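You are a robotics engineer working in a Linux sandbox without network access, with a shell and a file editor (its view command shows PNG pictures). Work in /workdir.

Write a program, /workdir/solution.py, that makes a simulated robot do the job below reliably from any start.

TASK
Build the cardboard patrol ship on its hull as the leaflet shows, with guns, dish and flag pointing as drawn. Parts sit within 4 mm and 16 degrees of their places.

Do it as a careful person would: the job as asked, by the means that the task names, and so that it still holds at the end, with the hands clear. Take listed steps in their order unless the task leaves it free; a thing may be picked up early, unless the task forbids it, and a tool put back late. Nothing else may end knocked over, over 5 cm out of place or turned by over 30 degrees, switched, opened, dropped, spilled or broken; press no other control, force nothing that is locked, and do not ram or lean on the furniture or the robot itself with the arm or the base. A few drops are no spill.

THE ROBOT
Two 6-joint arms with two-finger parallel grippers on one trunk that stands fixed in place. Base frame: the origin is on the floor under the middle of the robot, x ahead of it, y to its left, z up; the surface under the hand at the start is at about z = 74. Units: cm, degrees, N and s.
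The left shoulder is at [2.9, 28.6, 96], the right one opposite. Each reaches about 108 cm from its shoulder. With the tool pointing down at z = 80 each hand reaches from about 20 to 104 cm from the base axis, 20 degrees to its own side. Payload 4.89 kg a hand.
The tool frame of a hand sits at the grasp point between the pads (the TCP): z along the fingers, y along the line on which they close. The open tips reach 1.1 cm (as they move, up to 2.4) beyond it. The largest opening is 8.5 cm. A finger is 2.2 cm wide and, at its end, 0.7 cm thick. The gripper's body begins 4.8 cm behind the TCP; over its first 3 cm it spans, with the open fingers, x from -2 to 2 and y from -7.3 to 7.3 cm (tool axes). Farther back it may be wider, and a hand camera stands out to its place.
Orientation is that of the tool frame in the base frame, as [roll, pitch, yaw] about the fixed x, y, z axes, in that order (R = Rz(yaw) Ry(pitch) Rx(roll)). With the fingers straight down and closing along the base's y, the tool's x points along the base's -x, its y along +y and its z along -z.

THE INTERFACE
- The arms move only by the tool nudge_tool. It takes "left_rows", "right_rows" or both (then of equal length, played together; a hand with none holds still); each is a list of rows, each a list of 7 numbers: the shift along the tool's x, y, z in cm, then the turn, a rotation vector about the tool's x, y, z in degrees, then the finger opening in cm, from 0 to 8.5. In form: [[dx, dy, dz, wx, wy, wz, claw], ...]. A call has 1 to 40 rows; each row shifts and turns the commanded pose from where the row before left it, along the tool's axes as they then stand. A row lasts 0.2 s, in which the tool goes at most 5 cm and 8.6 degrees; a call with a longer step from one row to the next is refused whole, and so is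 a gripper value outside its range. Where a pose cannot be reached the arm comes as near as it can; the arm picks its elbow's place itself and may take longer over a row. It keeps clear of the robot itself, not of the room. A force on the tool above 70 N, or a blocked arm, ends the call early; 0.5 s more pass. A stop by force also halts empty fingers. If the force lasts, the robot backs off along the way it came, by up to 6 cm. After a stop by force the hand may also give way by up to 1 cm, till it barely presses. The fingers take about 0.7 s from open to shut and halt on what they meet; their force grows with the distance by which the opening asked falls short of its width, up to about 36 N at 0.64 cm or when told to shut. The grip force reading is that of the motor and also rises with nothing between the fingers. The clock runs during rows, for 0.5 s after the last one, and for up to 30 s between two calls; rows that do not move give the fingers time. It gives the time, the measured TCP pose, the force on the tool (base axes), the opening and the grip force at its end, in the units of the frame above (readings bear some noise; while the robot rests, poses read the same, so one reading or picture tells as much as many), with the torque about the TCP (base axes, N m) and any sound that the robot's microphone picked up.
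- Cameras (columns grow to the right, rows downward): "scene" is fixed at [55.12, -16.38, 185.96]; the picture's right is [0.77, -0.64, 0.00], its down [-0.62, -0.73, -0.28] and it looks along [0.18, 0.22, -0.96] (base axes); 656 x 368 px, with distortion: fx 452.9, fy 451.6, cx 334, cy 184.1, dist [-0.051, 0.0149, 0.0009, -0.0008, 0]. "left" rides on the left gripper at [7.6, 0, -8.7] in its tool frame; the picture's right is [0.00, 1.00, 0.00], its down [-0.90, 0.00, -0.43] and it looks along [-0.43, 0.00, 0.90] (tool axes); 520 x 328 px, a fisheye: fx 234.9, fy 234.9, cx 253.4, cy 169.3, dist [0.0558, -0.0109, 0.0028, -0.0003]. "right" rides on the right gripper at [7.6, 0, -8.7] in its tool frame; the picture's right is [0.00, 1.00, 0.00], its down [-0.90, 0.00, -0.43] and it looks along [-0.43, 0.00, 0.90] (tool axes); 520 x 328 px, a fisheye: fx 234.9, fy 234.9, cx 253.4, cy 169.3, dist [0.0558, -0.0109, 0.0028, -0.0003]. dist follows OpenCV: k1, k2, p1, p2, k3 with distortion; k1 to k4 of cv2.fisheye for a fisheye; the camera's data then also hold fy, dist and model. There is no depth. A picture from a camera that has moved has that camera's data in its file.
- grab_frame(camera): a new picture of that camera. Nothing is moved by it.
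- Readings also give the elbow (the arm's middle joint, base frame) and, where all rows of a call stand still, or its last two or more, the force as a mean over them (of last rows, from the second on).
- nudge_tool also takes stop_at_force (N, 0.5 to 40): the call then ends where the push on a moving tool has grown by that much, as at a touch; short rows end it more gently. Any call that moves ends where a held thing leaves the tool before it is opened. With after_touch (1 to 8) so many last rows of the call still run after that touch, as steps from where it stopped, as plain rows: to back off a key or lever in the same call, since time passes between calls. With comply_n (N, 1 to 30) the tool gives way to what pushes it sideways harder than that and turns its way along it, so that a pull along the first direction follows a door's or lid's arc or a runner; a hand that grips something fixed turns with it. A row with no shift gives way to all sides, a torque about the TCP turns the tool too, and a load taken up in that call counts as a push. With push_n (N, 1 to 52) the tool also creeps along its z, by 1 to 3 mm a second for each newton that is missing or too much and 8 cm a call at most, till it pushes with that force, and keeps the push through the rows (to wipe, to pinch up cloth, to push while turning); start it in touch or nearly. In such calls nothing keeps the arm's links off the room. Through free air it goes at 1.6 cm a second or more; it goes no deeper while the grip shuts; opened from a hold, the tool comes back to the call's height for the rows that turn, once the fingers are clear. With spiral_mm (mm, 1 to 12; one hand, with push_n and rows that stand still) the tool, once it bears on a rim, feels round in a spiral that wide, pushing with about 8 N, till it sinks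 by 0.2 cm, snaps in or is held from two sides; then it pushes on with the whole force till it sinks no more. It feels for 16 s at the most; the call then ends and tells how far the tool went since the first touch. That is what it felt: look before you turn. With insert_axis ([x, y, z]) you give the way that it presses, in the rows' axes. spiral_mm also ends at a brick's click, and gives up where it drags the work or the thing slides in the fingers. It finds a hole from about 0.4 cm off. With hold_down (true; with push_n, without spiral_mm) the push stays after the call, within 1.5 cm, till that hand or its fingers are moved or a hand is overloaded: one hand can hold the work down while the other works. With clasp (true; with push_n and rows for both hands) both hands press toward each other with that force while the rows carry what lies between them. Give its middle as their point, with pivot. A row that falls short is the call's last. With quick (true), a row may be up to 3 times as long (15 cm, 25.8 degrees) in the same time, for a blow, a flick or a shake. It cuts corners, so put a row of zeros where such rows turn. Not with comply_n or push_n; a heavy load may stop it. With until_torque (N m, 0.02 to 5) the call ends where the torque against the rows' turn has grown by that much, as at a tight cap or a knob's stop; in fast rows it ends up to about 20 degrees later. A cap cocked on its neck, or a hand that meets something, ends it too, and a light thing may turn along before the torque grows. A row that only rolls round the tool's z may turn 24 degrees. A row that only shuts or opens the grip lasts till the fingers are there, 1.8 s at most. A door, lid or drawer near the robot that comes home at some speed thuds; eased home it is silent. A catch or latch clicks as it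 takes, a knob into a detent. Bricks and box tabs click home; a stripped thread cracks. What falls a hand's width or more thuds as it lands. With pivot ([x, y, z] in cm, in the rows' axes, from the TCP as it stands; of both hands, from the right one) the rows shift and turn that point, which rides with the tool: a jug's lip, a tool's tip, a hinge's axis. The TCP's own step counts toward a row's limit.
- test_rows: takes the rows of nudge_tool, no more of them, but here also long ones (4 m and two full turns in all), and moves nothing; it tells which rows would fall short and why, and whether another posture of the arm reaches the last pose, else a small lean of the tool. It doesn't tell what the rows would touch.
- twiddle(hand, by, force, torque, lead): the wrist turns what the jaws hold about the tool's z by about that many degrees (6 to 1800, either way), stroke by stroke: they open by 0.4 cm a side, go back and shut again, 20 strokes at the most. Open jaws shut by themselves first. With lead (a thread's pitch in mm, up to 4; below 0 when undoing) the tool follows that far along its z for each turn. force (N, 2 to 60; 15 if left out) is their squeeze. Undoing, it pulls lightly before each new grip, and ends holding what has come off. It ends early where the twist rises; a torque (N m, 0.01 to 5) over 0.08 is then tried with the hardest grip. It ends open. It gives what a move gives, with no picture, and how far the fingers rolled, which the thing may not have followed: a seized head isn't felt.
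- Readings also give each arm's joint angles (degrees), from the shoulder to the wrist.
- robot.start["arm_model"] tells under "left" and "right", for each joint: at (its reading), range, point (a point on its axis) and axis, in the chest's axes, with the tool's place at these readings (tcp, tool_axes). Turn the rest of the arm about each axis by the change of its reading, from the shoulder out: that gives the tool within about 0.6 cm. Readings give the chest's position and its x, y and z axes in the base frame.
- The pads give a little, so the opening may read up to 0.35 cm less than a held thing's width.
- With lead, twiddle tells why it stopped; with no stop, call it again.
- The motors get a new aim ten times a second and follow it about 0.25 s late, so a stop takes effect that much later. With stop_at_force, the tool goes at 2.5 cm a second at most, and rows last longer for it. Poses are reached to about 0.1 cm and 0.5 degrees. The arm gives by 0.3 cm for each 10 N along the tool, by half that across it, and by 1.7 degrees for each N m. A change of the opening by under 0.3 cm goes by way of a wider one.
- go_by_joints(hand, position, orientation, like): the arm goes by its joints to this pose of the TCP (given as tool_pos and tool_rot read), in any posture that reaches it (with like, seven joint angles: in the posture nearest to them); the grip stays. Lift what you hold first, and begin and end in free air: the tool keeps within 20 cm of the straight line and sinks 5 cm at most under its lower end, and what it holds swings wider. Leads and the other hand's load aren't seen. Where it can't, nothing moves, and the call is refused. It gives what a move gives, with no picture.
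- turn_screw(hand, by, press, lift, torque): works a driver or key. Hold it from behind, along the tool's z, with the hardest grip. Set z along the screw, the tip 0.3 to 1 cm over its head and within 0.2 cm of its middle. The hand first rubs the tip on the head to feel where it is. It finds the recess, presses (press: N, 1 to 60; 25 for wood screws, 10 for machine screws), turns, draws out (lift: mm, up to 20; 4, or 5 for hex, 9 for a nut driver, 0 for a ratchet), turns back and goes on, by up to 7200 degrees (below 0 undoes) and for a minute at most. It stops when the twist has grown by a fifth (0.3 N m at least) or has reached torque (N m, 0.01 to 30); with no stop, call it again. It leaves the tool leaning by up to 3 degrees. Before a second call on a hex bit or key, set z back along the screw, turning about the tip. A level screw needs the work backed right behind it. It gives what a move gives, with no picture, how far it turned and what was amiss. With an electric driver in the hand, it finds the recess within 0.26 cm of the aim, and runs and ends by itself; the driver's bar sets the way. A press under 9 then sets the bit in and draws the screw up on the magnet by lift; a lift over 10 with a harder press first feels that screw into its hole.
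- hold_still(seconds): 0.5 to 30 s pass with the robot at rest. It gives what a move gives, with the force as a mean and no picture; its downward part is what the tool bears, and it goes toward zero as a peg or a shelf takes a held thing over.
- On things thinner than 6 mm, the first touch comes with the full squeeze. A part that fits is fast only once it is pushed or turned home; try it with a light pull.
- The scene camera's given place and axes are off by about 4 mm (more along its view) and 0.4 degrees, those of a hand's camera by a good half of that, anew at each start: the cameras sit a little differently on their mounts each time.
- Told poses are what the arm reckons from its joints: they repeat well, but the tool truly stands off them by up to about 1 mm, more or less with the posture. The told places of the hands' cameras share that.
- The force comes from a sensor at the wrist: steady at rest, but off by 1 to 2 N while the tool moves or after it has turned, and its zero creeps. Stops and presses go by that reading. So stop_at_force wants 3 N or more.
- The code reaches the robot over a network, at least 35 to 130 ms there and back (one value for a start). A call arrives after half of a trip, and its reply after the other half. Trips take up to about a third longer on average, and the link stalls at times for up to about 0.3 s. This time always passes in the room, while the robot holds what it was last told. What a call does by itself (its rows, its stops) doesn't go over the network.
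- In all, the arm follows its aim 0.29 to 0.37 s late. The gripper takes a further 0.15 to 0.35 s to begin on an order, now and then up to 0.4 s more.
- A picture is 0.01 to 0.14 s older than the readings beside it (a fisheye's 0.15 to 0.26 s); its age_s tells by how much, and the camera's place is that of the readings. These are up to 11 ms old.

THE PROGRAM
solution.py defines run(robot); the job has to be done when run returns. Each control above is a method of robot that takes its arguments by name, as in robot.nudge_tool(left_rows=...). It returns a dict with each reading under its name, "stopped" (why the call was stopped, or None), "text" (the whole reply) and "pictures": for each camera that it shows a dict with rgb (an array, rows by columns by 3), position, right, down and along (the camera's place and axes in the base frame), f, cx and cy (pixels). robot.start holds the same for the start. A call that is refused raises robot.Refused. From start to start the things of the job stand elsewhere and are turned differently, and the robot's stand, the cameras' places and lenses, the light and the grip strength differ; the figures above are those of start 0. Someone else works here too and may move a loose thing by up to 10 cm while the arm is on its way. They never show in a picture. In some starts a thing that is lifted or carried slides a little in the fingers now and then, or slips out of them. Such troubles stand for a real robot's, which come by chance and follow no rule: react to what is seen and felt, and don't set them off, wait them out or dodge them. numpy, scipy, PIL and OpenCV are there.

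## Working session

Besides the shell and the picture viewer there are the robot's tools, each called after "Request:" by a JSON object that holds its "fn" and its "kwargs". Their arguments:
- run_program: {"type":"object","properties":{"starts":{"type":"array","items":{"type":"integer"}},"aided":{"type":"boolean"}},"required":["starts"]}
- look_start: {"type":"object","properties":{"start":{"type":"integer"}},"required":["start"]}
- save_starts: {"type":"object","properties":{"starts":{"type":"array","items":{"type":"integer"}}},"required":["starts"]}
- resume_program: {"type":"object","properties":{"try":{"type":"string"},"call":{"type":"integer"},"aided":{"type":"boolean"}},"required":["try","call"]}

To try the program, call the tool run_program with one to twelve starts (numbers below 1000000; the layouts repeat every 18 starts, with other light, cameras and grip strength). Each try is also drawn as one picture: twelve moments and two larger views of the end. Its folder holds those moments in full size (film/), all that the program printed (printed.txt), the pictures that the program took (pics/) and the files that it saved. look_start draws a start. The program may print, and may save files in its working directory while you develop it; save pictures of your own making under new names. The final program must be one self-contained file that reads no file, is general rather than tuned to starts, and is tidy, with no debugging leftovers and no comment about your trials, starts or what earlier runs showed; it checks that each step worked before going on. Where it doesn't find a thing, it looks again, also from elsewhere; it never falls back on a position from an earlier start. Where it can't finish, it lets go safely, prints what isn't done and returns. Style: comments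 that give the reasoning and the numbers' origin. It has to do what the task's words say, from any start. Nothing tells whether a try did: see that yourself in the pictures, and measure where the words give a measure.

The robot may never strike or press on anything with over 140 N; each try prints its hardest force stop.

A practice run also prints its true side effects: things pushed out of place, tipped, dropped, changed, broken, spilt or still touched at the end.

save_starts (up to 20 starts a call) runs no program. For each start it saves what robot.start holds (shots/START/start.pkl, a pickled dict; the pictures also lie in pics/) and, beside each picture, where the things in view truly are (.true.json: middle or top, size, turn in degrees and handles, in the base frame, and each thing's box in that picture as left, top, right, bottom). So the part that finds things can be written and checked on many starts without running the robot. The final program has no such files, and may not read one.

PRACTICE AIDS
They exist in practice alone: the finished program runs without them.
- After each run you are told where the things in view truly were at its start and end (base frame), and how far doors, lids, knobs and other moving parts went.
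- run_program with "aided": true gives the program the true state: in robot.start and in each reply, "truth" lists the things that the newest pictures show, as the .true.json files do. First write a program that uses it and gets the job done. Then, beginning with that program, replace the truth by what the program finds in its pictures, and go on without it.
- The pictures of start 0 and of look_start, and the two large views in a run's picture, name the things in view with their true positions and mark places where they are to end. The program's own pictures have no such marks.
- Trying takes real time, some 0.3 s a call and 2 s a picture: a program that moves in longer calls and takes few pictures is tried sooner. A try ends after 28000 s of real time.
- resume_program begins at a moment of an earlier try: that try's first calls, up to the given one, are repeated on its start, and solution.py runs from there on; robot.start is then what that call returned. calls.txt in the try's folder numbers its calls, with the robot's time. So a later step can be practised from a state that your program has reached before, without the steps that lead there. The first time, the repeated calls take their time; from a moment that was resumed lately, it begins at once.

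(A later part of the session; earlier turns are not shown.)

Request:
{"fn": "run_program", "kwargs": {"starts": [78,79,80,81,82,83,84,85,86,87,88,89], "aided": false}}

```text
start 78: the program ran to its end; ended at 1669 s after 837 calls; force stops 0; side effects: none; picture: runs/025_start78/film.png
truly, at the start (base frame, cm): model hull middle [62.4, 17.4, 77.6], turned -89.0 degrees; deckhouse middle [74.0, 38.6, 75.8], turned -94.0 degrees; bridge middle [78.1, 22.6, 75.9], turned 117.0 degrees; mast tower middle [61.7, 44.1, 77.1], turned -119.0 degrees; mast platform middle [71.9, 4.7, 75.0], turned 74.0 degrees; mast middle [82.8, -5.1, 76.1], turned 9.0 degrees; radar dish middle [84.9, -10.9, 75.6], turned -116.0 degrees; red flag middle [72.6, -17.6, 76.2], turned -25.0 degrees; radome middle [52.7, 8.4, 75.1], turned 65.0 degrees; gun platform middle [52.6, 37.4, 75.6], turned -141.0 degrees; main gun middle [48.9, 44.9, 74.9], turned -150.0 degrees; anchor locker middle [79.3, 5.8, 74.7], turned -64.0 degrees; tube cradle middle [88.2, 43.8, 74.7], turned -31.0 degrees; tube bundle middle [82.6, 32.2, 74.7], turned 19.0 degrees; tube bundle middle [89.9, -17.2, 74.7], turned -83.0 degrees; hangar middle [78.5, 13.6, 75.8], turned -81.0 degrees
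truly, at the end (base frame, cm): model hull middle [62.4, 17.4, 77.6], turned -89.0 degrees; deckhouse middle [62.3, 20.6, 81.8], turned -89.0 degrees; bridge middle [62.4, 18.6, 84.3], turned -89.0 degrees; mast tower middle [62.4, 16.9, 88.1], turned -179.0 degrees; mast platform middle [62.4, 17.7, 90.0], turned -89.0 degrees; mast middle [62.4, 16.9, 92.1], turned 0.0 degrees; radar dish middle [62.4, 19.3, 91.6], turned -90.0 degrees; red flag middle [62.4, 16.4, 95.4], turned -91.0 degrees; radome middle [62.4, 20.0, 86.1], turned 99.0 degrees; gun platform middle [62.2, 29.4, 81.6], turned -89.0 degrees; main gun middle [62.2, 31.6, 83.1], turned -89.0 degrees; anchor locker middle [62.2, 34.0, 80.7], turned -179.0 degrees; tube cradle middle [62.5, 11.4, 80.7], turned -89.0 degrees; tube bundle middle [62.4, 12.9, 81.7], turned 92.0 degrees; tube bundle middle [62.4, 10.0, 81.7], turned -89.0 degrees; hangar middle [62.6, 5.4, 81.8], turned -89.0 degrees
Setback: the pictures of the hull do not agree
Setback: the pictures of the hull do not agree
Setback: the pictures of the hull do not agree
anchor locker: the hull is not where it was
hangar: it is not where it was
All parts are mounted.

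start 79: the program ran to its end; ended at 1095 s after 589 calls; force stops 0; side effects: none; picture: runs/025_start79/film.png
truly, at the start (base frame, cm): model hull middle [72.9, -2.9, 77.6], turned -90.0 degrees; deckhouse middle [87.1, 13.6, 75.8], turned 167.0 degrees; bridge middle [56.7, 9.5, 75.9], turned 66.0 degrees; mast tower middle [81.8, 31.0, 77.1], turned 90.0 degrees; mast platform middle [83.4, -9.2, 75.0], turned -99.0 degrees; mast middle [63.8, -28.2, 76.1], turned 17.0 degrees; radar dish middle [61.3, -4.7, 75.6], turned -43.0 degrees; red flag middle [101.3, -34.3, 76.2], turned 151.0 degrees; radome middle [71.9, -31.7, 75.1], turned 89.0 degrees; gun platform middle [74.1, 25.8, 75.6], turned -53.0 degrees; main gun middle [58.6, 1.2, 74.9], turned -165.0 degrees; anchor locker middle [75.8, -35.8, 74.7], turned 56.0 degrees; tube cradle middle [85.5, 1.9, 74.7], turned 124.0 degrees; tube bundle middle [89.0, 29.4, 74.7], turned -112.0 degrees; tube bundle middle [82.4, -21.0, 74.7], turned 17.0 degrees; hangar middle [92.1, -7.7, 75.8], turned -92.0 degrees
truly, at the end (base frame, cm): model hull middle [72.9, -2.9, 77.6], turned -90.0 degrees; deckhouse middle [72.9, 0.2, 81.8], turned -90.0 degrees; bridge middle [72.9, -1.8, 84.3], turned -89.0 degrees; mast tower middle [73.0, -3.5, 88.1], turned 91.0 degrees; mast platform middle [73.0, -2.6, 90.0], turned -89.0 degrees; mast middle [73.0, -3.5, 92.1], turned 0.0 degrees; radar dish middle [73.0, -1.0, 91.6], turned -89.0 degrees; red flag middle [73.0, -4.0, 95.4], turned -90.0 degrees; radome middle [72.9, -0.4, 86.1], turned 94.0 degrees; gun platform middle [72.9, 9.1, 81.6], turned -90.0 degrees; main gun middle [72.9, 11.3, 83.1], turned -90.0 degrees;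 anchor locker middle [72.9, 13.7, 80.7], turned 90.0 degrees; tube cradle middle [73.0, -9.0, 80.7], turned 90.0 degrees; tube bundle middle [73.0, -10.5, 81.7], turned -89.0 degrees; tube bundle middle [73.0, -7.4, 81.7], turned 90.0 degrees; hangar middle [72.9, -15.0, 81.8], turned -90.0 degrees
All parts are mounted.

start 80: the program ran to its end; ended at 1182 s after 594 calls; force stops 0; side effects: none; picture: runs/025_start80/film.png
truly, at the start (base frame, cm): model hull middle [73.4, 11.0, 77.6], turned -90.0 degrees; deckhouse middle [89.1, 43.4, 75.8], turned 58.0 degrees; bridge middle [88.7, 19.2, 75.9], turned -76.0 degrees; mast tower middle [93.7, 8.9, 77.1], turned 131.0 degrees; mast platform middle [87.8, 8.4, 75.0], turned 103.0 degrees; mast middle [96.1, -0.4, 76.1], turned -152.0 degrees; radar dish middle [82.3, -7.9, 75.6], turned 24.0 degrees; red flag middle [59.1, 18.6, 76.2], turned 33.0 degrees; radome middle [62.4, -8.3, 75.1], turned 154.0 degrees; gun platform middle [61.5, 31.9, 75.6], turned 150.0 degrees; main gun middle [72.5, 48.2, 74.9], turned -29.0 degrees; anchor locker middle [56.9, -10.2, 74.7], turned -27.0 degrees; tube cradle middle [84.3, 30.0, 74.7], turned 179.0 degrees; tube bundle middle [95.6, 18.6, 74.7], turned 26.0 degrees; tube bundle middle [77.7, 38.6, 74.7], turned -17.0 degrees; hangar middle [73.4, -15.6, 75.8], turned 24.0 degrees
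truly, at the end (base frame, cm): model hull middle [73.4, 11.0, 77.6], turned -90.0 degrees; deckhouse middle [73.4, 14.1, 81.8], turned -90.0 degrees; bridge middle [73.3, 12.2, 84.3], turned -90.0 degrees; mast tower middle [73.4, 10.5, 88.1], turned 90.0 degrees; mast platform middle [73.4, 11.4, 90.0], turned -91.0 degrees; mast middle [73.4, 10.5, 92.1], turned 90.0 degrees; radar dish middle [73.4, 13.0, 91.6], turned -90.0 degrees; red flag middle [73.4, 10.0, 95.4], turned -90.0 degrees; radome middle [73.4, 13.6, 86.1], turned 126.0 degrees; gun platform middle [73.4, 23.0, 81.6], turned 90.0 degrees; main gun middle [73.4, 25.2, 83.1], turned -90.0 degrees; anchor locker middle [73.3, 27.6, 80.7], turned 0.0 degrees; tube cradle middle [73.4, 4.9, 80.7], turned 90.0 degrees; tube bundle middle [73.4, 6.4, 81.7], turned 90.0 degrees; tube bundle middle [73.4, 3.5, 81.7], turned -90.0 degrees; hangar middle [73.4, -1.1, 81.8], turned -90.0 degrees
mast: it has slipped out of the fingers
All parts are mounted.

start 81: the program ran to its end; ended at 1002 s after 536 calls; force stops 0; side effects: none; picture: runs/025_start81/film.png
truly, at the start (base frame, cm): model hull middle [73.5, 3.0, 77.6], turned -90.0 degrees; deckhouse middle [86.3, 25.0, 75.8], turned -1.0 degrees; bridge middle [80.3, 38.1, 75.9], turned -160.0 degrees; mast tower middle [63.7, -5.7, 77.1], turned 28.0 degrees; mast platform middle [83.1, 3.3, 75.0], turned 102.0 degrees; mast middle [96.0, -29.3, 76.1], turned 43.0 degrees; radar dish middle [55.6, -14.7, 75.6], turned -61.0 degrees; red flag middle [62.5, -19.7, 76.2], turned 67.0 degrees; radome middle [93.6, -2.7, 75.1], turned -19.0 degrees; gun platform middle [64.1, 37.1, 75.6], turned -43.0 degrees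; main gun middle [61.5, 10.6, 74.9], turned -28.0 degrees; anchor locker middle [76.5, -24.2, 74.7], turned -171.0 degrees; tube cradle middle [90.1, 16.2, 74.7], turned 21.0 degrees; tube bundle middle [95.4, 34.3, 74.7], turned -19.0 degrees; tube bundle middle [90.8, 38.1, 74.7], turned 168.0 degrees; hangar middle [92.7, 6.9, 75.8], turned 87.0 degrees
truly, at the end (base frame, cm): model hull middle [73.5, 3.0, 77.6], turned -90.0 degrees; deckhouse middle [73.5, 6.1, 81.8], turned -90.0 degrees; bridge middle [73.5, 4.1, 84.3], turned -90.0 degrees; mast tower middle [73.5, 2.4, 88.1], turned 90.0 degrees; mast platform middle [73.5, 3.3, 90.0], turned -90.0 degrees; mast middle [73.5, 2.5, 92.1], turned 89.0 degrees; radar dish middle [73.5, 4.9, 91.6], turned -91.0 degrees; red flag middle [73.5, 2.0, 95.4], turned -90.0 degrees; radome middle [73.4, 5.6, 86.1], turned 48.0 degrees; gun platform middle [73.5, 15.0, 81.6], turned -90.0 degrees; main gun middle [73.5, 17.2, 83.1], turned -89.0 degrees; anchor locker middle [73.5, 19.6, 80.7], turned 180.0 degrees; tube cradle middle [73.5, -3.0, 80.7], turned 90.0 degrees; tube bundle middle [73.6, -1.5, 81.7], turned -91.0 degrees; tube bundle middle [73.5, -4.5, 81.7], turned 89.0 degrees; hangar middle [73.5, -9.1, 81.8], turned -90.0 degrees
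hangar: it has slid in the fingers
All parts are mounted.

start 82: the program ran to its end; ended at 926 s after 502 calls; force stops 0; side effects: none; picture: runs/025_start82/film.png
truly, at the start (base frame, cm): model hull middle [72.6, 4.4, 77.6], turned -89.0 degrees; deckhouse middle [84.1, 33.8, 75.8], turned -80.0 degrees; bridge middle [85.9, 16.8, 75.9], turned -15.0 degrees; mast tower middle [61.3, 7.2, 77.1], turned 171.0 degrees; mast platform middle [84.0, 0.8, 75.0], turned -65.0 degrees; mast middle [61.2, -0.4, 76.1], turned -123.0 degrees; radar dish middle [82.8, -5.5, 75.6], turned 79.0 degrees; red flag middle [92.2, -12.6, 76.2], turned -76.0 degrees; radome middle [60.8, -8.6, 75.1], turned 28.0 degrees; gun platform middle [68.6, 32.9, 75.6], turned -85.0 degrees; main gun middle [52.7, 22.3, 74.9], turned -16.0 degrees; anchor locker middle [52.4, -11.6, 74.7], turned 43.0 degrees; tube cradle middle [94.4, 19.9, 74.7], turned -92.0 degrees; tube bundle middle [95.2, 30.4, 74.7], turned 149.0 degrees; tube bundle middle [92.0, 7.6, 74.7], turned -29.0 degrees; hangar middle [93.3, 0.5, 75.8], turned -66.0 degrees
truly, at the end (base frame, cm): model hull middle [72.6, 4.4, 77.6], turned -89.0 degrees; deckhouse middle [72.6, 7.5, 81.8], turned -89.0 degrees; bridge middle [72.6, 5.6, 84.3], turned -89.0 degrees; mast tower middle [72.6, 3.9, 88.1], turned -180.0 degrees; mast platform middle [72.6, 4.7, 90.0], turned -90.0 degrees; mast middle [72.6, 3.9, 92.1], turned -90.0 degrees; radar dish middle [72.6, 6.3, 91.6], turned -90.0 degrees; red flag middle [72.6, 3.3, 95.4], turned -90.0 degrees; radome middle [72.6, 7.0, 86.1], turned 56.0 degrees; gun platform middle [72.4, 16.4, 81.6], turned -89.0 degrees; main gun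 middle [72.4, 18.6, 83.1], turned -89.0 degrees; anchor locker middle [72.4, 21.0, 80.7], turned 91.0 degrees; tube cradle middle [72.7, -1.6, 80.7], turned -89.0 degrees; tube bundle middle [72.7, -3.1, 81.7], turned 91.0 degrees; tube bundle middle [72.6, -0.1, 81.7], turned -90.0 degrees; hangar middle [72.7, -7.7, 81.8], turned -89.0 degrees
All parts are mounted.

start 83: the program ran to its end; ended at 1097 s after 563 calls; force stops 0; side effects: none; picture: runs/025_start83/film.png
truly, at the start (base frame, cm): model hull middle [73.5, -2.0, 77.6], turned -90.0 degrees; deckhouse middle [53.3, 30.0, 75.8], turned 63.0 degrees; bridge middle [80.3, 29.5, 75.9], turned 117.0 degrees; mast tower middle [93.8, 0.6, 77.1], turned 142.0 degrees; mast platform middle [84.7, 7.3, 75.0], turned 164.0 degrees; mast middle [84.9, -20.6, 76.1], turned 143.0 degrees; radar dish middle [63.6, 2.5, 75.6], turned 80.0 degrees; red flag middle [83.1, -28.4, 76.2], turned 82.0 degrees; radome middle [104.5, -32.4, 75.1], turned -131.0 degrees; gun platform middle [64.8, 30.3, 75.6], turned 89.0 degrees; main gun middle [58.9, -8.0, 74.9], turned 31.0 degrees; anchor locker middle [84.3, -13.9, 74.7], turned 76.0 degrees; tube cradle middle [95.4, 31.3, 74.7], turned -114.0 degrees; tube bundle middle [87.6, -0.5, 74.7], turned -84.0 degrees; tube bundle middle [96.0, -25.0, 74.7], turned -27.0 degrees; hangar middle [92.9, -7.2, 75.8], turned -86.0 degrees
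truly, at the end (base frame, cm): model hull middle [73.5, -2.0, 77.6], turned -90.0 degrees; deckhouse middle [73.5, 1.2, 81.8], turned -90.0 degrees; bridge middle [73.5, -0.8, 84.3], turned -90.0 degrees; mast tower middle [73.5, -2.5, 88.1], turned 91.0 degrees; mast platform middle [73.5, -1.6, 90.0], turned -89.0 degrees; mast middle [73.5, -2.4, 92.1], turned -179.0 degrees; radar dish middle [73.5, 0.0, 91.6], turned -89.0 degrees; red flag middle [73.6, -2.9, 95.4], turned -90.0 degrees; radome middle [73.5, 0.7, 86.1], turned -137.0 degrees; gun platform middle [73.5, 10.0, 81.6], turned 90.0 degrees; main gun middle [73.6, 12.2, 83.1], turned -90.0 degrees; anchor locker middle [73.5, 14.7, 80.7], turned 90.0 degrees; tube cradle middle [73.5, -8.0, 80.7], turned -90.0 degrees; tube bundle middle [73.5, -6.4, 81.7], turned -90.0 degrees; tube bundle middle [73.5, -9.5, 81.7], turned -90.0 degrees; hangar middle [73.5, -14.0, 81.8], turned -90.0 degrees
tube bundle: it has slid in the fingers
mast platform: a move ended early: stopped in row 18 (left hand): the held thing left the tool; the commanded pose is now the measured one
mast platform: it has slipped out of the fingers
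All parts are mounted.

start 84: the program ran to its end; ended at 1066 s after 528 calls; force stops 0; side effects: none; picture: runs/025_start84/film.png
truly, at the start (base frame, cm): model hull middle [58.5, -7.0, 77.6], turned -90.0 degrees; deckhouse middle [70.2, 15.0, 75.8], turned 85.0 degrees; bridge middle [74.8, -1.9, 75.9], turned 158.0 degrees; mast tower middle [40.4, -20.3, 77.1], turned 91.0 degrees; mast platform middle [47.4, -3.2, 75.0], turned -41.0 degrees; mast middle [67.9, 0.8, 76.1], turned 10.0 degrees; radar dish middle [56.0, -33.1, 75.6], turned -168.0 degrees; red flag middle [69.8, -13.9, 76.2], turned 107.0 degrees; radome middle [46.8, -29.2, 75.1], turned -73.0 degrees; gun platform middle [39.3, 26.6, 75.6], turned 123.0 degrees; main gun middle [45.9, 17.2, 74.9], turned 7.0 degrees; anchor locker middle [56.5, -44.3, 74.7], turned 120.0 degrees; tube cradle middle [59.3, 22.6, 74.7], turned 138.0 degrees; tube bundle middle [72.3, -8.7, 74.7], turned 74.0 degrees; tube bundle middle [71.4, 26.0, 74.7], turned 73.0 degrees; hangar middle [76.8, -22.0, 75.8], turned 105.0 degrees
truly, at the end (base frame, cm): model hull middle [58.5, -7.0, 77.6], turned -90.0 degrees; deckhouse middle [58.5, -3.8, 81.8], turned -90.0 degrees; bridge middle [58.5, -5.8, 84.3], turned -90.0 degrees; mast tower middle [58.5, -7.5, 88.1], turned 90.0 degrees; mast platform middle [58.5, -6.6, 90.0], turned -90.0 degrees; mast middle [58.5, -7.5, 92.1], turned 90.0 degrees; radar dish middle [58.5, -5.0, 91.6], turned -90.0 degrees; red flag middle [58.5, -8.0, 95.4], turned -90.0 degrees; radome middle [58.6, -4.3, 86.1], turned -19.0 degrees; gun platform middle [58.5, 5.0, 81.6], turned 90.0 degrees; main gun middle [58.5, 7.2, 83.1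], turned -90.0 degrees; anchor locker middle [58.5, 9.6, 80.7], turned 180.0 degrees; tube cradle middle [58.5, -13.0, 80.7], turned 90.0 degrees; tube bundle middle [58.5, -11.5, 81.7], turned 90.0 degrees; tube bundle middle [58.6, -14.4, 81.7], turned 90.0 degrees; hangar middle [58.6, -19.0, 81.8], turned -90.0 degrees
small gun: it is not where it was
All parts are mounted.

start 85: the program ran to its end; ended at 890 s after 504 calls; force stops 0; side effects: none; picture: runs/025_start85/film.png
truly, at the start (base frame, cm): model hull middle [61.1, -7.2, 77.6], turned -91.0 degrees; deckhouse middle [76.0, 30.6, 75.8], turned -16.0 degrees; bridge middle [77.6, 1.2, 75.9], turned -120.0 degrees; mast tower middle [71.7, 10.1, 77.1], turned 51.0 degrees; mast platform middle [84.2, -30.4, 75.0], turned 45.0 degrees; mast middle [49.7, -12.2, 76.1], turned 109.0 degrees; radar dish middle [49.3, -25.1, 75.6], turned -118.0 degrees; red flag middle [81.4, -24.1, 76.2], turned -124.0 degrees; radome middle [50.9, -17.0, 75.1], turned -20.0 degrees; gun platform middle [45.0, 31.1, 75.6], turned -166.0 degrees; main gun middle [52.9, 21.0, 74.9], turned -2.0 degrees; anchor locker middle [65.9, -33.3, 74.7], turned 138.0 degrees; tube cradle middle [78.5, 17.2, 74.7], turned 162.0 degrees; tube bundle middle [72.2, 21.3, 74.7], turned -159.0 degrees; tube bundle middle [71.1, 1.5, 74.7], turned 20.0 degrees; hangar middle [73.3, -11.0, 75.8], turned -165.0 degrees
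truly, at the end (base frame, cm): model hull middle [61.1, -7.2, 77.6], turned -91.0 degrees; deckhouse middle [61.2, -4.0, 81.8], turned -91.0 degrees; bridge middle [61.1, -6.0, 84.3], turned -91.0 degrees; mast tower middle [61.1, -7.7, 88.1], turned 0.0 degrees; mast platform middle [61.1, -6.7, 90.0], turned -90.0 degrees; mast middle [61.1, -7.6, 92.1], turned 90.0 degrees; radar dish middle [61.1, -5.1, 91.6], turned -90.0 degrees; red flag middle [61.2, -8.1, 95.4], turned -91.0 degrees; radome middle [61.2, -4.5, 86.1], turned -66.0 degrees; gun platform middle [61.2, 4.8, 81.6], turned 89.0 degrees; main gun middle [61.2, 7.0, 83.1], turned -91.0 degrees; anchor locker middle [61.2, 9.5, 80.7], turned 179.0 degrees; tube cradle middle [61.0, -13.2, 80.7], turned 90.0 degrees; tube bundle middle [61.1, -14.7, 81.7], turned 90.0 degrees; tube bundle middle [61.0, -11.6, 81.7], turned 90.0 degrees; hangar middle [61.0, -19.2, 81.8], turned -90.0 degrees
All parts are mounted.

start 86: the program ran to its end; ended at 981 s after 530 calls; force stops 0; side effects: none; picture: runs/025_start86/film.png
truly, at the start (base frame, cm): model hull middle [56.0, 7.4, 77.6], turned 71.0 degrees; deckhouse middle [85.0, 39.1, 75.8], turned -169.0 degrees; bridge middle [74.8, 24.1, 75.9], turned -95.0 degrees; mast tower middle [85.9, -0.6, 77.1], turned 49.0 degrees; mast platform middle [86.6, -22.6, 75.0], turned 87.0 degrees; mast middle [86.2, 22.7, 76.1], turned 18.0 degrees; radar dish middle [76.0, -4.3, 75.6], turned -24.0 degrees; red flag middle [71.8, -15.3, 76.2], turned 129.0 degrees; radome middle [56.9, -24.6, 75.1], turned 115.0 degrees; gun platform middle [66.8, 34.0, 75.6], turned 132.0 degrees; main gun middle [60.3, 41.6, 74.9],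 turned 44.0 degrees; anchor locker middle [64.4, -19.9, 74.7], turned -180.0 degrees; tube cradle middle [87.1, 28.8, 74.7], turned -77.0 degrees; tube bundle middle [73.8, 14.7, 74.7], turned 140.0 degrees; tube bundle middle [74.8, 32.8, 74.7], turned 179.0 degrees; hangar middle [79.4, 6.8, 75.8], turned -82.0 degrees
truly, at the end (base frame, cm): model hull middle [56.0, 7.4, 77.6], turned 71.0 degrees; deckhouse middle [55.0, 4.4, 81.8], turned 71.0 degrees; bridge middle [55.7, 6.3, 84.3], turned 70.0 degrees; mast tower middle [56.3, 7.9, 88.1], turned -19.0 degrees; mast platform middle [56.0, 7.1, 90.0], turned 71.0 degrees; mast middle [56.3, 7.9, 92.1], turned -19.0 degrees; radar dish middle [55.5, 5.5, 91.6], turned 70.0 degrees; red flag middle [56.5, 8.3, 95.4], turned 71.0 degrees; radome middle [55.2, 4.9, 86.1], turned 137.0 degrees; gun platform middle [52.0, -4.0, 81.6], turned 71.0 degrees; main gun middle [51.3, -6.1, 83.1], turned 71.0 degrees; anchor locker middle [50.5, -8.3, 80.7], turned 161.0 degrees; tube cradle middle [58.0, 13.1, 80.7], turned -109.0 degrees; tube bundle middle [57.5, 11.6, 81.7], turned 71.0 degrees; tube bundle middle [58.4, 14.5, 81.7], turned -109.0 degrees; hangar middle [60.0, 18.7, 81.8], turned 71.0 degrees
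small gun: it is not where it was
All parts are mounted.

start 87: the program ran to its end; ended at 1399 s after 659 calls; force stops 0; side effects: none; picture: runs/025_start87/film.png
truly, at the start (base frame, cm): model hull middle [64.2, 11.7, 77.6], turned -91.0 degrees; deckhouse middle [77.8, 44.8, 75.8], turned 90.0 degrees; bridge middle [75.7, 26.0, 75.9], turned -90.0 degrees; mast tower middle [53.0, 14.8, 77.1], turned 172.0 degrees; mast platform middle [83.6, 32.9, 75.0], turned -28.0 degrees; mast middle [39.0, -2.2, 76.1], turned 63.0 degrees; radar dish middle [65.3, -13.0, 75.6], turned 116.0 degrees; red flag middle [46.5, -16.6, 76.2], turned -137.0 degrees; radome middle [82.0, -19.1, 75.1], turned -118.0 degrees; gun platform middle [69.3, 36.9, 75.6], turned 18.0 degrees; main gun middle [55.8, 43.1, 74.9], turned 122.0 degrees; anchor locker middle [68.6, -20.6, 74.7], turned -45.0 degrees; tube cradle middle [84.5, 25.1, 74.7], turned -97.0 degrees; tube bundle middle [84.1, 14.7, 74.7], turned 8.0 degrees; tube bundle middle [75.8, 14.1, 74.7], turned 14.0 degrees; hangar middle [76.4, -2.6, 75.8], turned 165.0 degrees
truly, at the end (base frame, cm): model hull middle [64.2, 11.7, 77.6], turned -91.0 degrees; deckhouse middle [64.3, 14.8, 81.8], turned -91.0 degrees; bridge middle [64.3, 12.8, 84.3], turned -90.0 degrees; mast tower middle [64.3, 11.1, 88.1], turned 179.0 degrees; mast platform middle [64.3, 12.0, 90.0], turned -91.0 degrees; mast middle [64.3, 11.1, 92.1], turned 89.0 degrees; radar dish middle [64.4, 13.6, 91.6], turned -91.0 degrees; red flag middle [64.3, 10.6, 95.4], turned -91.0 degrees; radome middle [64.3, 14.2, 86.1], turned -96.0 degrees; gun platform middle [64.5, 23.7, 81.6], turned 89.0 degrees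; main gun middle [64.5, 25.9, 83.1], turned -91.0 degrees; anchor locker middle [64.6, 28.3, 80.7], turned -1.0 degrees; tube cradle middle [64.1, 5.7, 80.7], turned -91.0 degrees; tube bundle middle [64.1, 4.2, 81.7], turned -91.0 degrees; tube bundle middle [64.1, 7.2, 81.7], turned 89.0 degrees; hangar middle [64.0, -0.3, 81.8], turned -91.0 degrees
small gun: it has slipped out of the fingers
All parts are mounted.

start 88: the program ran to its end; ended at 1017 s after 526 calls; force stops 0; side effects: none; picture: runs/025_start88/film.png
truly, at the start (base frame, cm): model hull middle [58.5, -2.0, 77.6], turned -90.0 degrees; deckhouse middle [81.5, 25.8, 75.8], turned 177.0 degrees; bridge middle [69.0, 13.3, 75.9], turned -64.0 degrees; mast tower middle [55.5, 24.6, 77.1], turned 90.0 degrees; mast platform middle [72.9, -30.2, 75.0], turned -12.0 degrees; mast middle [38.3, -9.3, 76.1], turned 94.0 degrees; radar dish middle [58.2, -30.9, 75.6], turned -17.0 degrees; red flag middle [44.8, -8.4, 76.2], turned -112.0 degrees; radome middle [39.7, -14.0, 75.1], turned -76.0 degrees; gun platform middle [45.5, 9.5, 75.6], turned 119.0 degrees; main gun middle [71.0, 29.8, 74.9], turned -4.0 degrees; anchor locker middle [69.7, -11.0, 74.7], turned 96.0 degrees; tube cradle middle [78.2, 11.8, 74.7], turned -79.0 degrees; tube bundle middle [71.0, 3.7, 74.7], turned -157.0 degrees; tube bundle middle [79.3, 4.4, 74.7], turned 79.0 degrees; hangar middle [73.5, -5.0, 75.8], turned 18.0 degrees
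truly, at the end (base frame, cm): model hull middle [58.5, -2.0, 77.6], turned -90.0 degrees; deckhouse middle [58.5, 1.1, 81.8], turned -90.0 degrees; bridge middle [58.5, -0.8, 84.3], turned -90.0 degrees; mast tower middle [58.5, -2.5, 88.1], turned 89.0 degrees; mast platform middle [58.6, -1.6, 90.0], turned -91.0 degrees; mast middle [58.5, -2.5, 92.1], turned 89.0 degrees; radar dish middle [58.6, 0.0, 91.6], turned -91.0 degrees; red flag middle [58.5, -3.0, 95.4], turned -90.0 degrees; radome middle [58.5, 0.7, 86.1], turned -44.0 degrees; gun platform middle [58.5, 10.0, 81.6], turned 90.0 degrees; main gun middle [58.5, 12.2, 83.1], turned -91.0 degrees; anchor locker middle [58.5, 14.6, 80.7], turned 90.0 degrees; tube cradle middle [58.5, -8.0, 80.7], turned -90.0 degrees; tube bundle middle [58.5, -6.5, 81.7], turned -90.0 degrees; tube bundle middle [58.4, -9.5, 81.7], turned 90.0 degrees; hangar middle [58.5, -14.0, 81.8], turned -90.0 degrees
bridge: it is not where it was
All parts are mounted.

start 89: the program ran to its end; ended at 940 s after 508 calls; force stops 0; side effects: none; picture: runs/025_start89/film.png
truly, at the start (base frame, cm): model hull middle [66.5, -3.2, 77.6], turned 91.0 degrees; deckhouse middle [80.8, 25.4, 75.8], turned -91.0 degrees; bridge middle [89.0, -4.1, 75.9], turned -164.0 degrees; mast tower middle [78.7, 35.2, 77.1], turned 124.0 degrees; mast platform middle [79.0, -4.0, 75.0], turned -42.0 degrees; mast middle [88.9, 2.2, 76.1], turned 82.0 degrees; radar dish middle [79.7, -15.3, 75.6], turned -167.0 degrees; red flag middle [67.7, -28.0, 76.2], turned -73.0 degrees; radome middle [88.1, -14.2, 75.1], turned 106.0 degrees; gun platform middle [59.5, 24.1, 75.6], turned 73.0 degrees; main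 gun middle [66.2, 24.3, 74.9], turned 96.0 degrees; anchor locker middle [71.2, -34.2, 74.7], turned -150.0 degrees; tube cradle middle [81.5, 14.6, 74.7], turned -118.0 degrees; tube bundle middle [83.4, 2.1, 74.7], turned -82.0 degrees; tube bundle middle [75.7, 4.1, 74.7], turned -12.0 degrees; hangar middle [86.5, -25.3, 75.8], turned 4.0 degrees
truly, at the end (base frame, cm): model hull middle [66.5, -3.2, 77.6], turned 91.0 degrees; deckhouse middle [66.7, -6.3, 81.8], turned 91.0 degrees; bridge middle [66.6, -4.4, 84.3], turned 91.0 degrees; mast tower middle [66.5, -2.7, 88.1], turned 92.0 degrees; mast platform middle [66.6, -3.6, 90.0], turned 92.0 degrees; mast middle [66.5, -2.7, 92.1], turned 2.0 degrees; radar dish middle [66.7, -5.2, 91.6], turned 92.0 degrees; red flag middle [66.5, -2.2, 95.4], turned 91.0 degrees; radome middle [66.6, -5.9, 86.1], turned 70.0 degrees; gun platform middle [66.8, -15.2, 81.6], turned 91.0 degrees; main gun middle [66.9, -17.4, 83.1], turned 91.0 degrees; anchor locker middle [67.0, -19.8, 80.7], turned -179.0 degrees; tube cradle middle [66.4, 2.8, 80.7], turned -89.0 degrees; tube bundle middle [66.3, 4.3, 81.7], turned -89.0 degrees; tube bundle middle [66.5, 1.3, 81.7], turned -88.0 degrees; hangar middle [66.2, 8.8, 81.8], turned 92.0 degrees
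All parts are mounted.
```

```bash
cd /workdir && ls runs/025_start78 runs/025_start78/film | head -40; ls runs/025_start78/pics | wc -l; ls runs/025_start78/pics | tail -12; head -70 runs/025_start78/calls.txt | cut -c1-150
```

```text
runs/025_start78:
calls.txt
film
film.png
pics
printed.txt
solution.py

runs/025_start78/film:
00_0s.png
01_36s.png
02_103s.png
03_168s.png
04_237s.png
05_375s.png
06_598s.png
07_826s.png
08_1077s.png
09_1262s.png
10_1475s.png
11_1669s.png
716
883_left.json
883_left.png
885_left.json
885_left.png
887_left.json
887_left.png
889_left.json
889_left.png
891_left.json
891_left.png
893_left.json
893_left.png
1 3.3 s nudge_tool
2 3.4 s grab_frame
3 3.5 s grab_frame
4 6.2 s nudge_tool
5 6.3 s grab_frame
6 6.4 s grab_frame
7 11.1 s nudge_tool
8 11.2 s grab_frame
9 11.3 s grab_frame
10 13.8 s nudge_tool
11 13.9 s grab_frame
12 14.0 s grab_frame
13 16.1 s nudge_tool
14 16.2 s grab_frame
15 16.3 s grab_frame
16 18.6 s nudge_tool
17 18.7 s grab_frame
18 18.8 s grab_frame
19 21.3 s nudge_tool
20 21.4 s grab_frame
21 21.5 s grab_frame
22 23.6 s nudge_tool
23 23.7 s grab_frame
24 23.8 s grab_frame
25 26.1 s nudge_tool
26 26.2 s grab_frame
27 26.3 s grab_frame
28 28.8 s nudge_tool
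29 28.9 s grab_frame
30 29.0 s grab_frame
31 31.5 s nudge_tool
32 31.6 s grab_frame
33 31.7 s grab_frame
34 33.6 s nudge_tool
35 33.7 s grab_frame
36 33.8 s grab_frame
37 36.3 s nudge_tool
38 36.4 s grab_frame
39 36.5 s grab_frame
40 38.6 s nudge_tool
41 38.7 s grab_frame
42 38.8 s grab_frame
43 41.1 s nudge_tool
44 41.2 s grab_frame
45 41.3 s grab_frame
46 43.8 s nudge_tool
47 43.9 s grab_frame
48 44.0 s grab_frame
49 46.5 s nudge_tool
50 46.8 s grab_frame
51 46.9 s grab_frame
52 74.2 s nudge_tool
53 79.1 s nudge_tool
54 79.2 s grab_frame
55 84.0 s nudge_tool
56 84.0 s grab_frame
57 88.6 s nudge_tool
58 88.7 s grab_frame
59 95.8 s nudge_tool
60 99.9 s nudge_tool
61 100.0 s grab_frame
62 100.1 s grab_frame
63 102.8 s nudge_tool
64 102.9 s grab_frame
65 103.0 s grab_frame
66 108.0 s nudge_tool
67 108.1 s grab_frame
68 108.1 s grab_frame
69 110.7 s nudge_tool
70 110.8 s grab_frame
```

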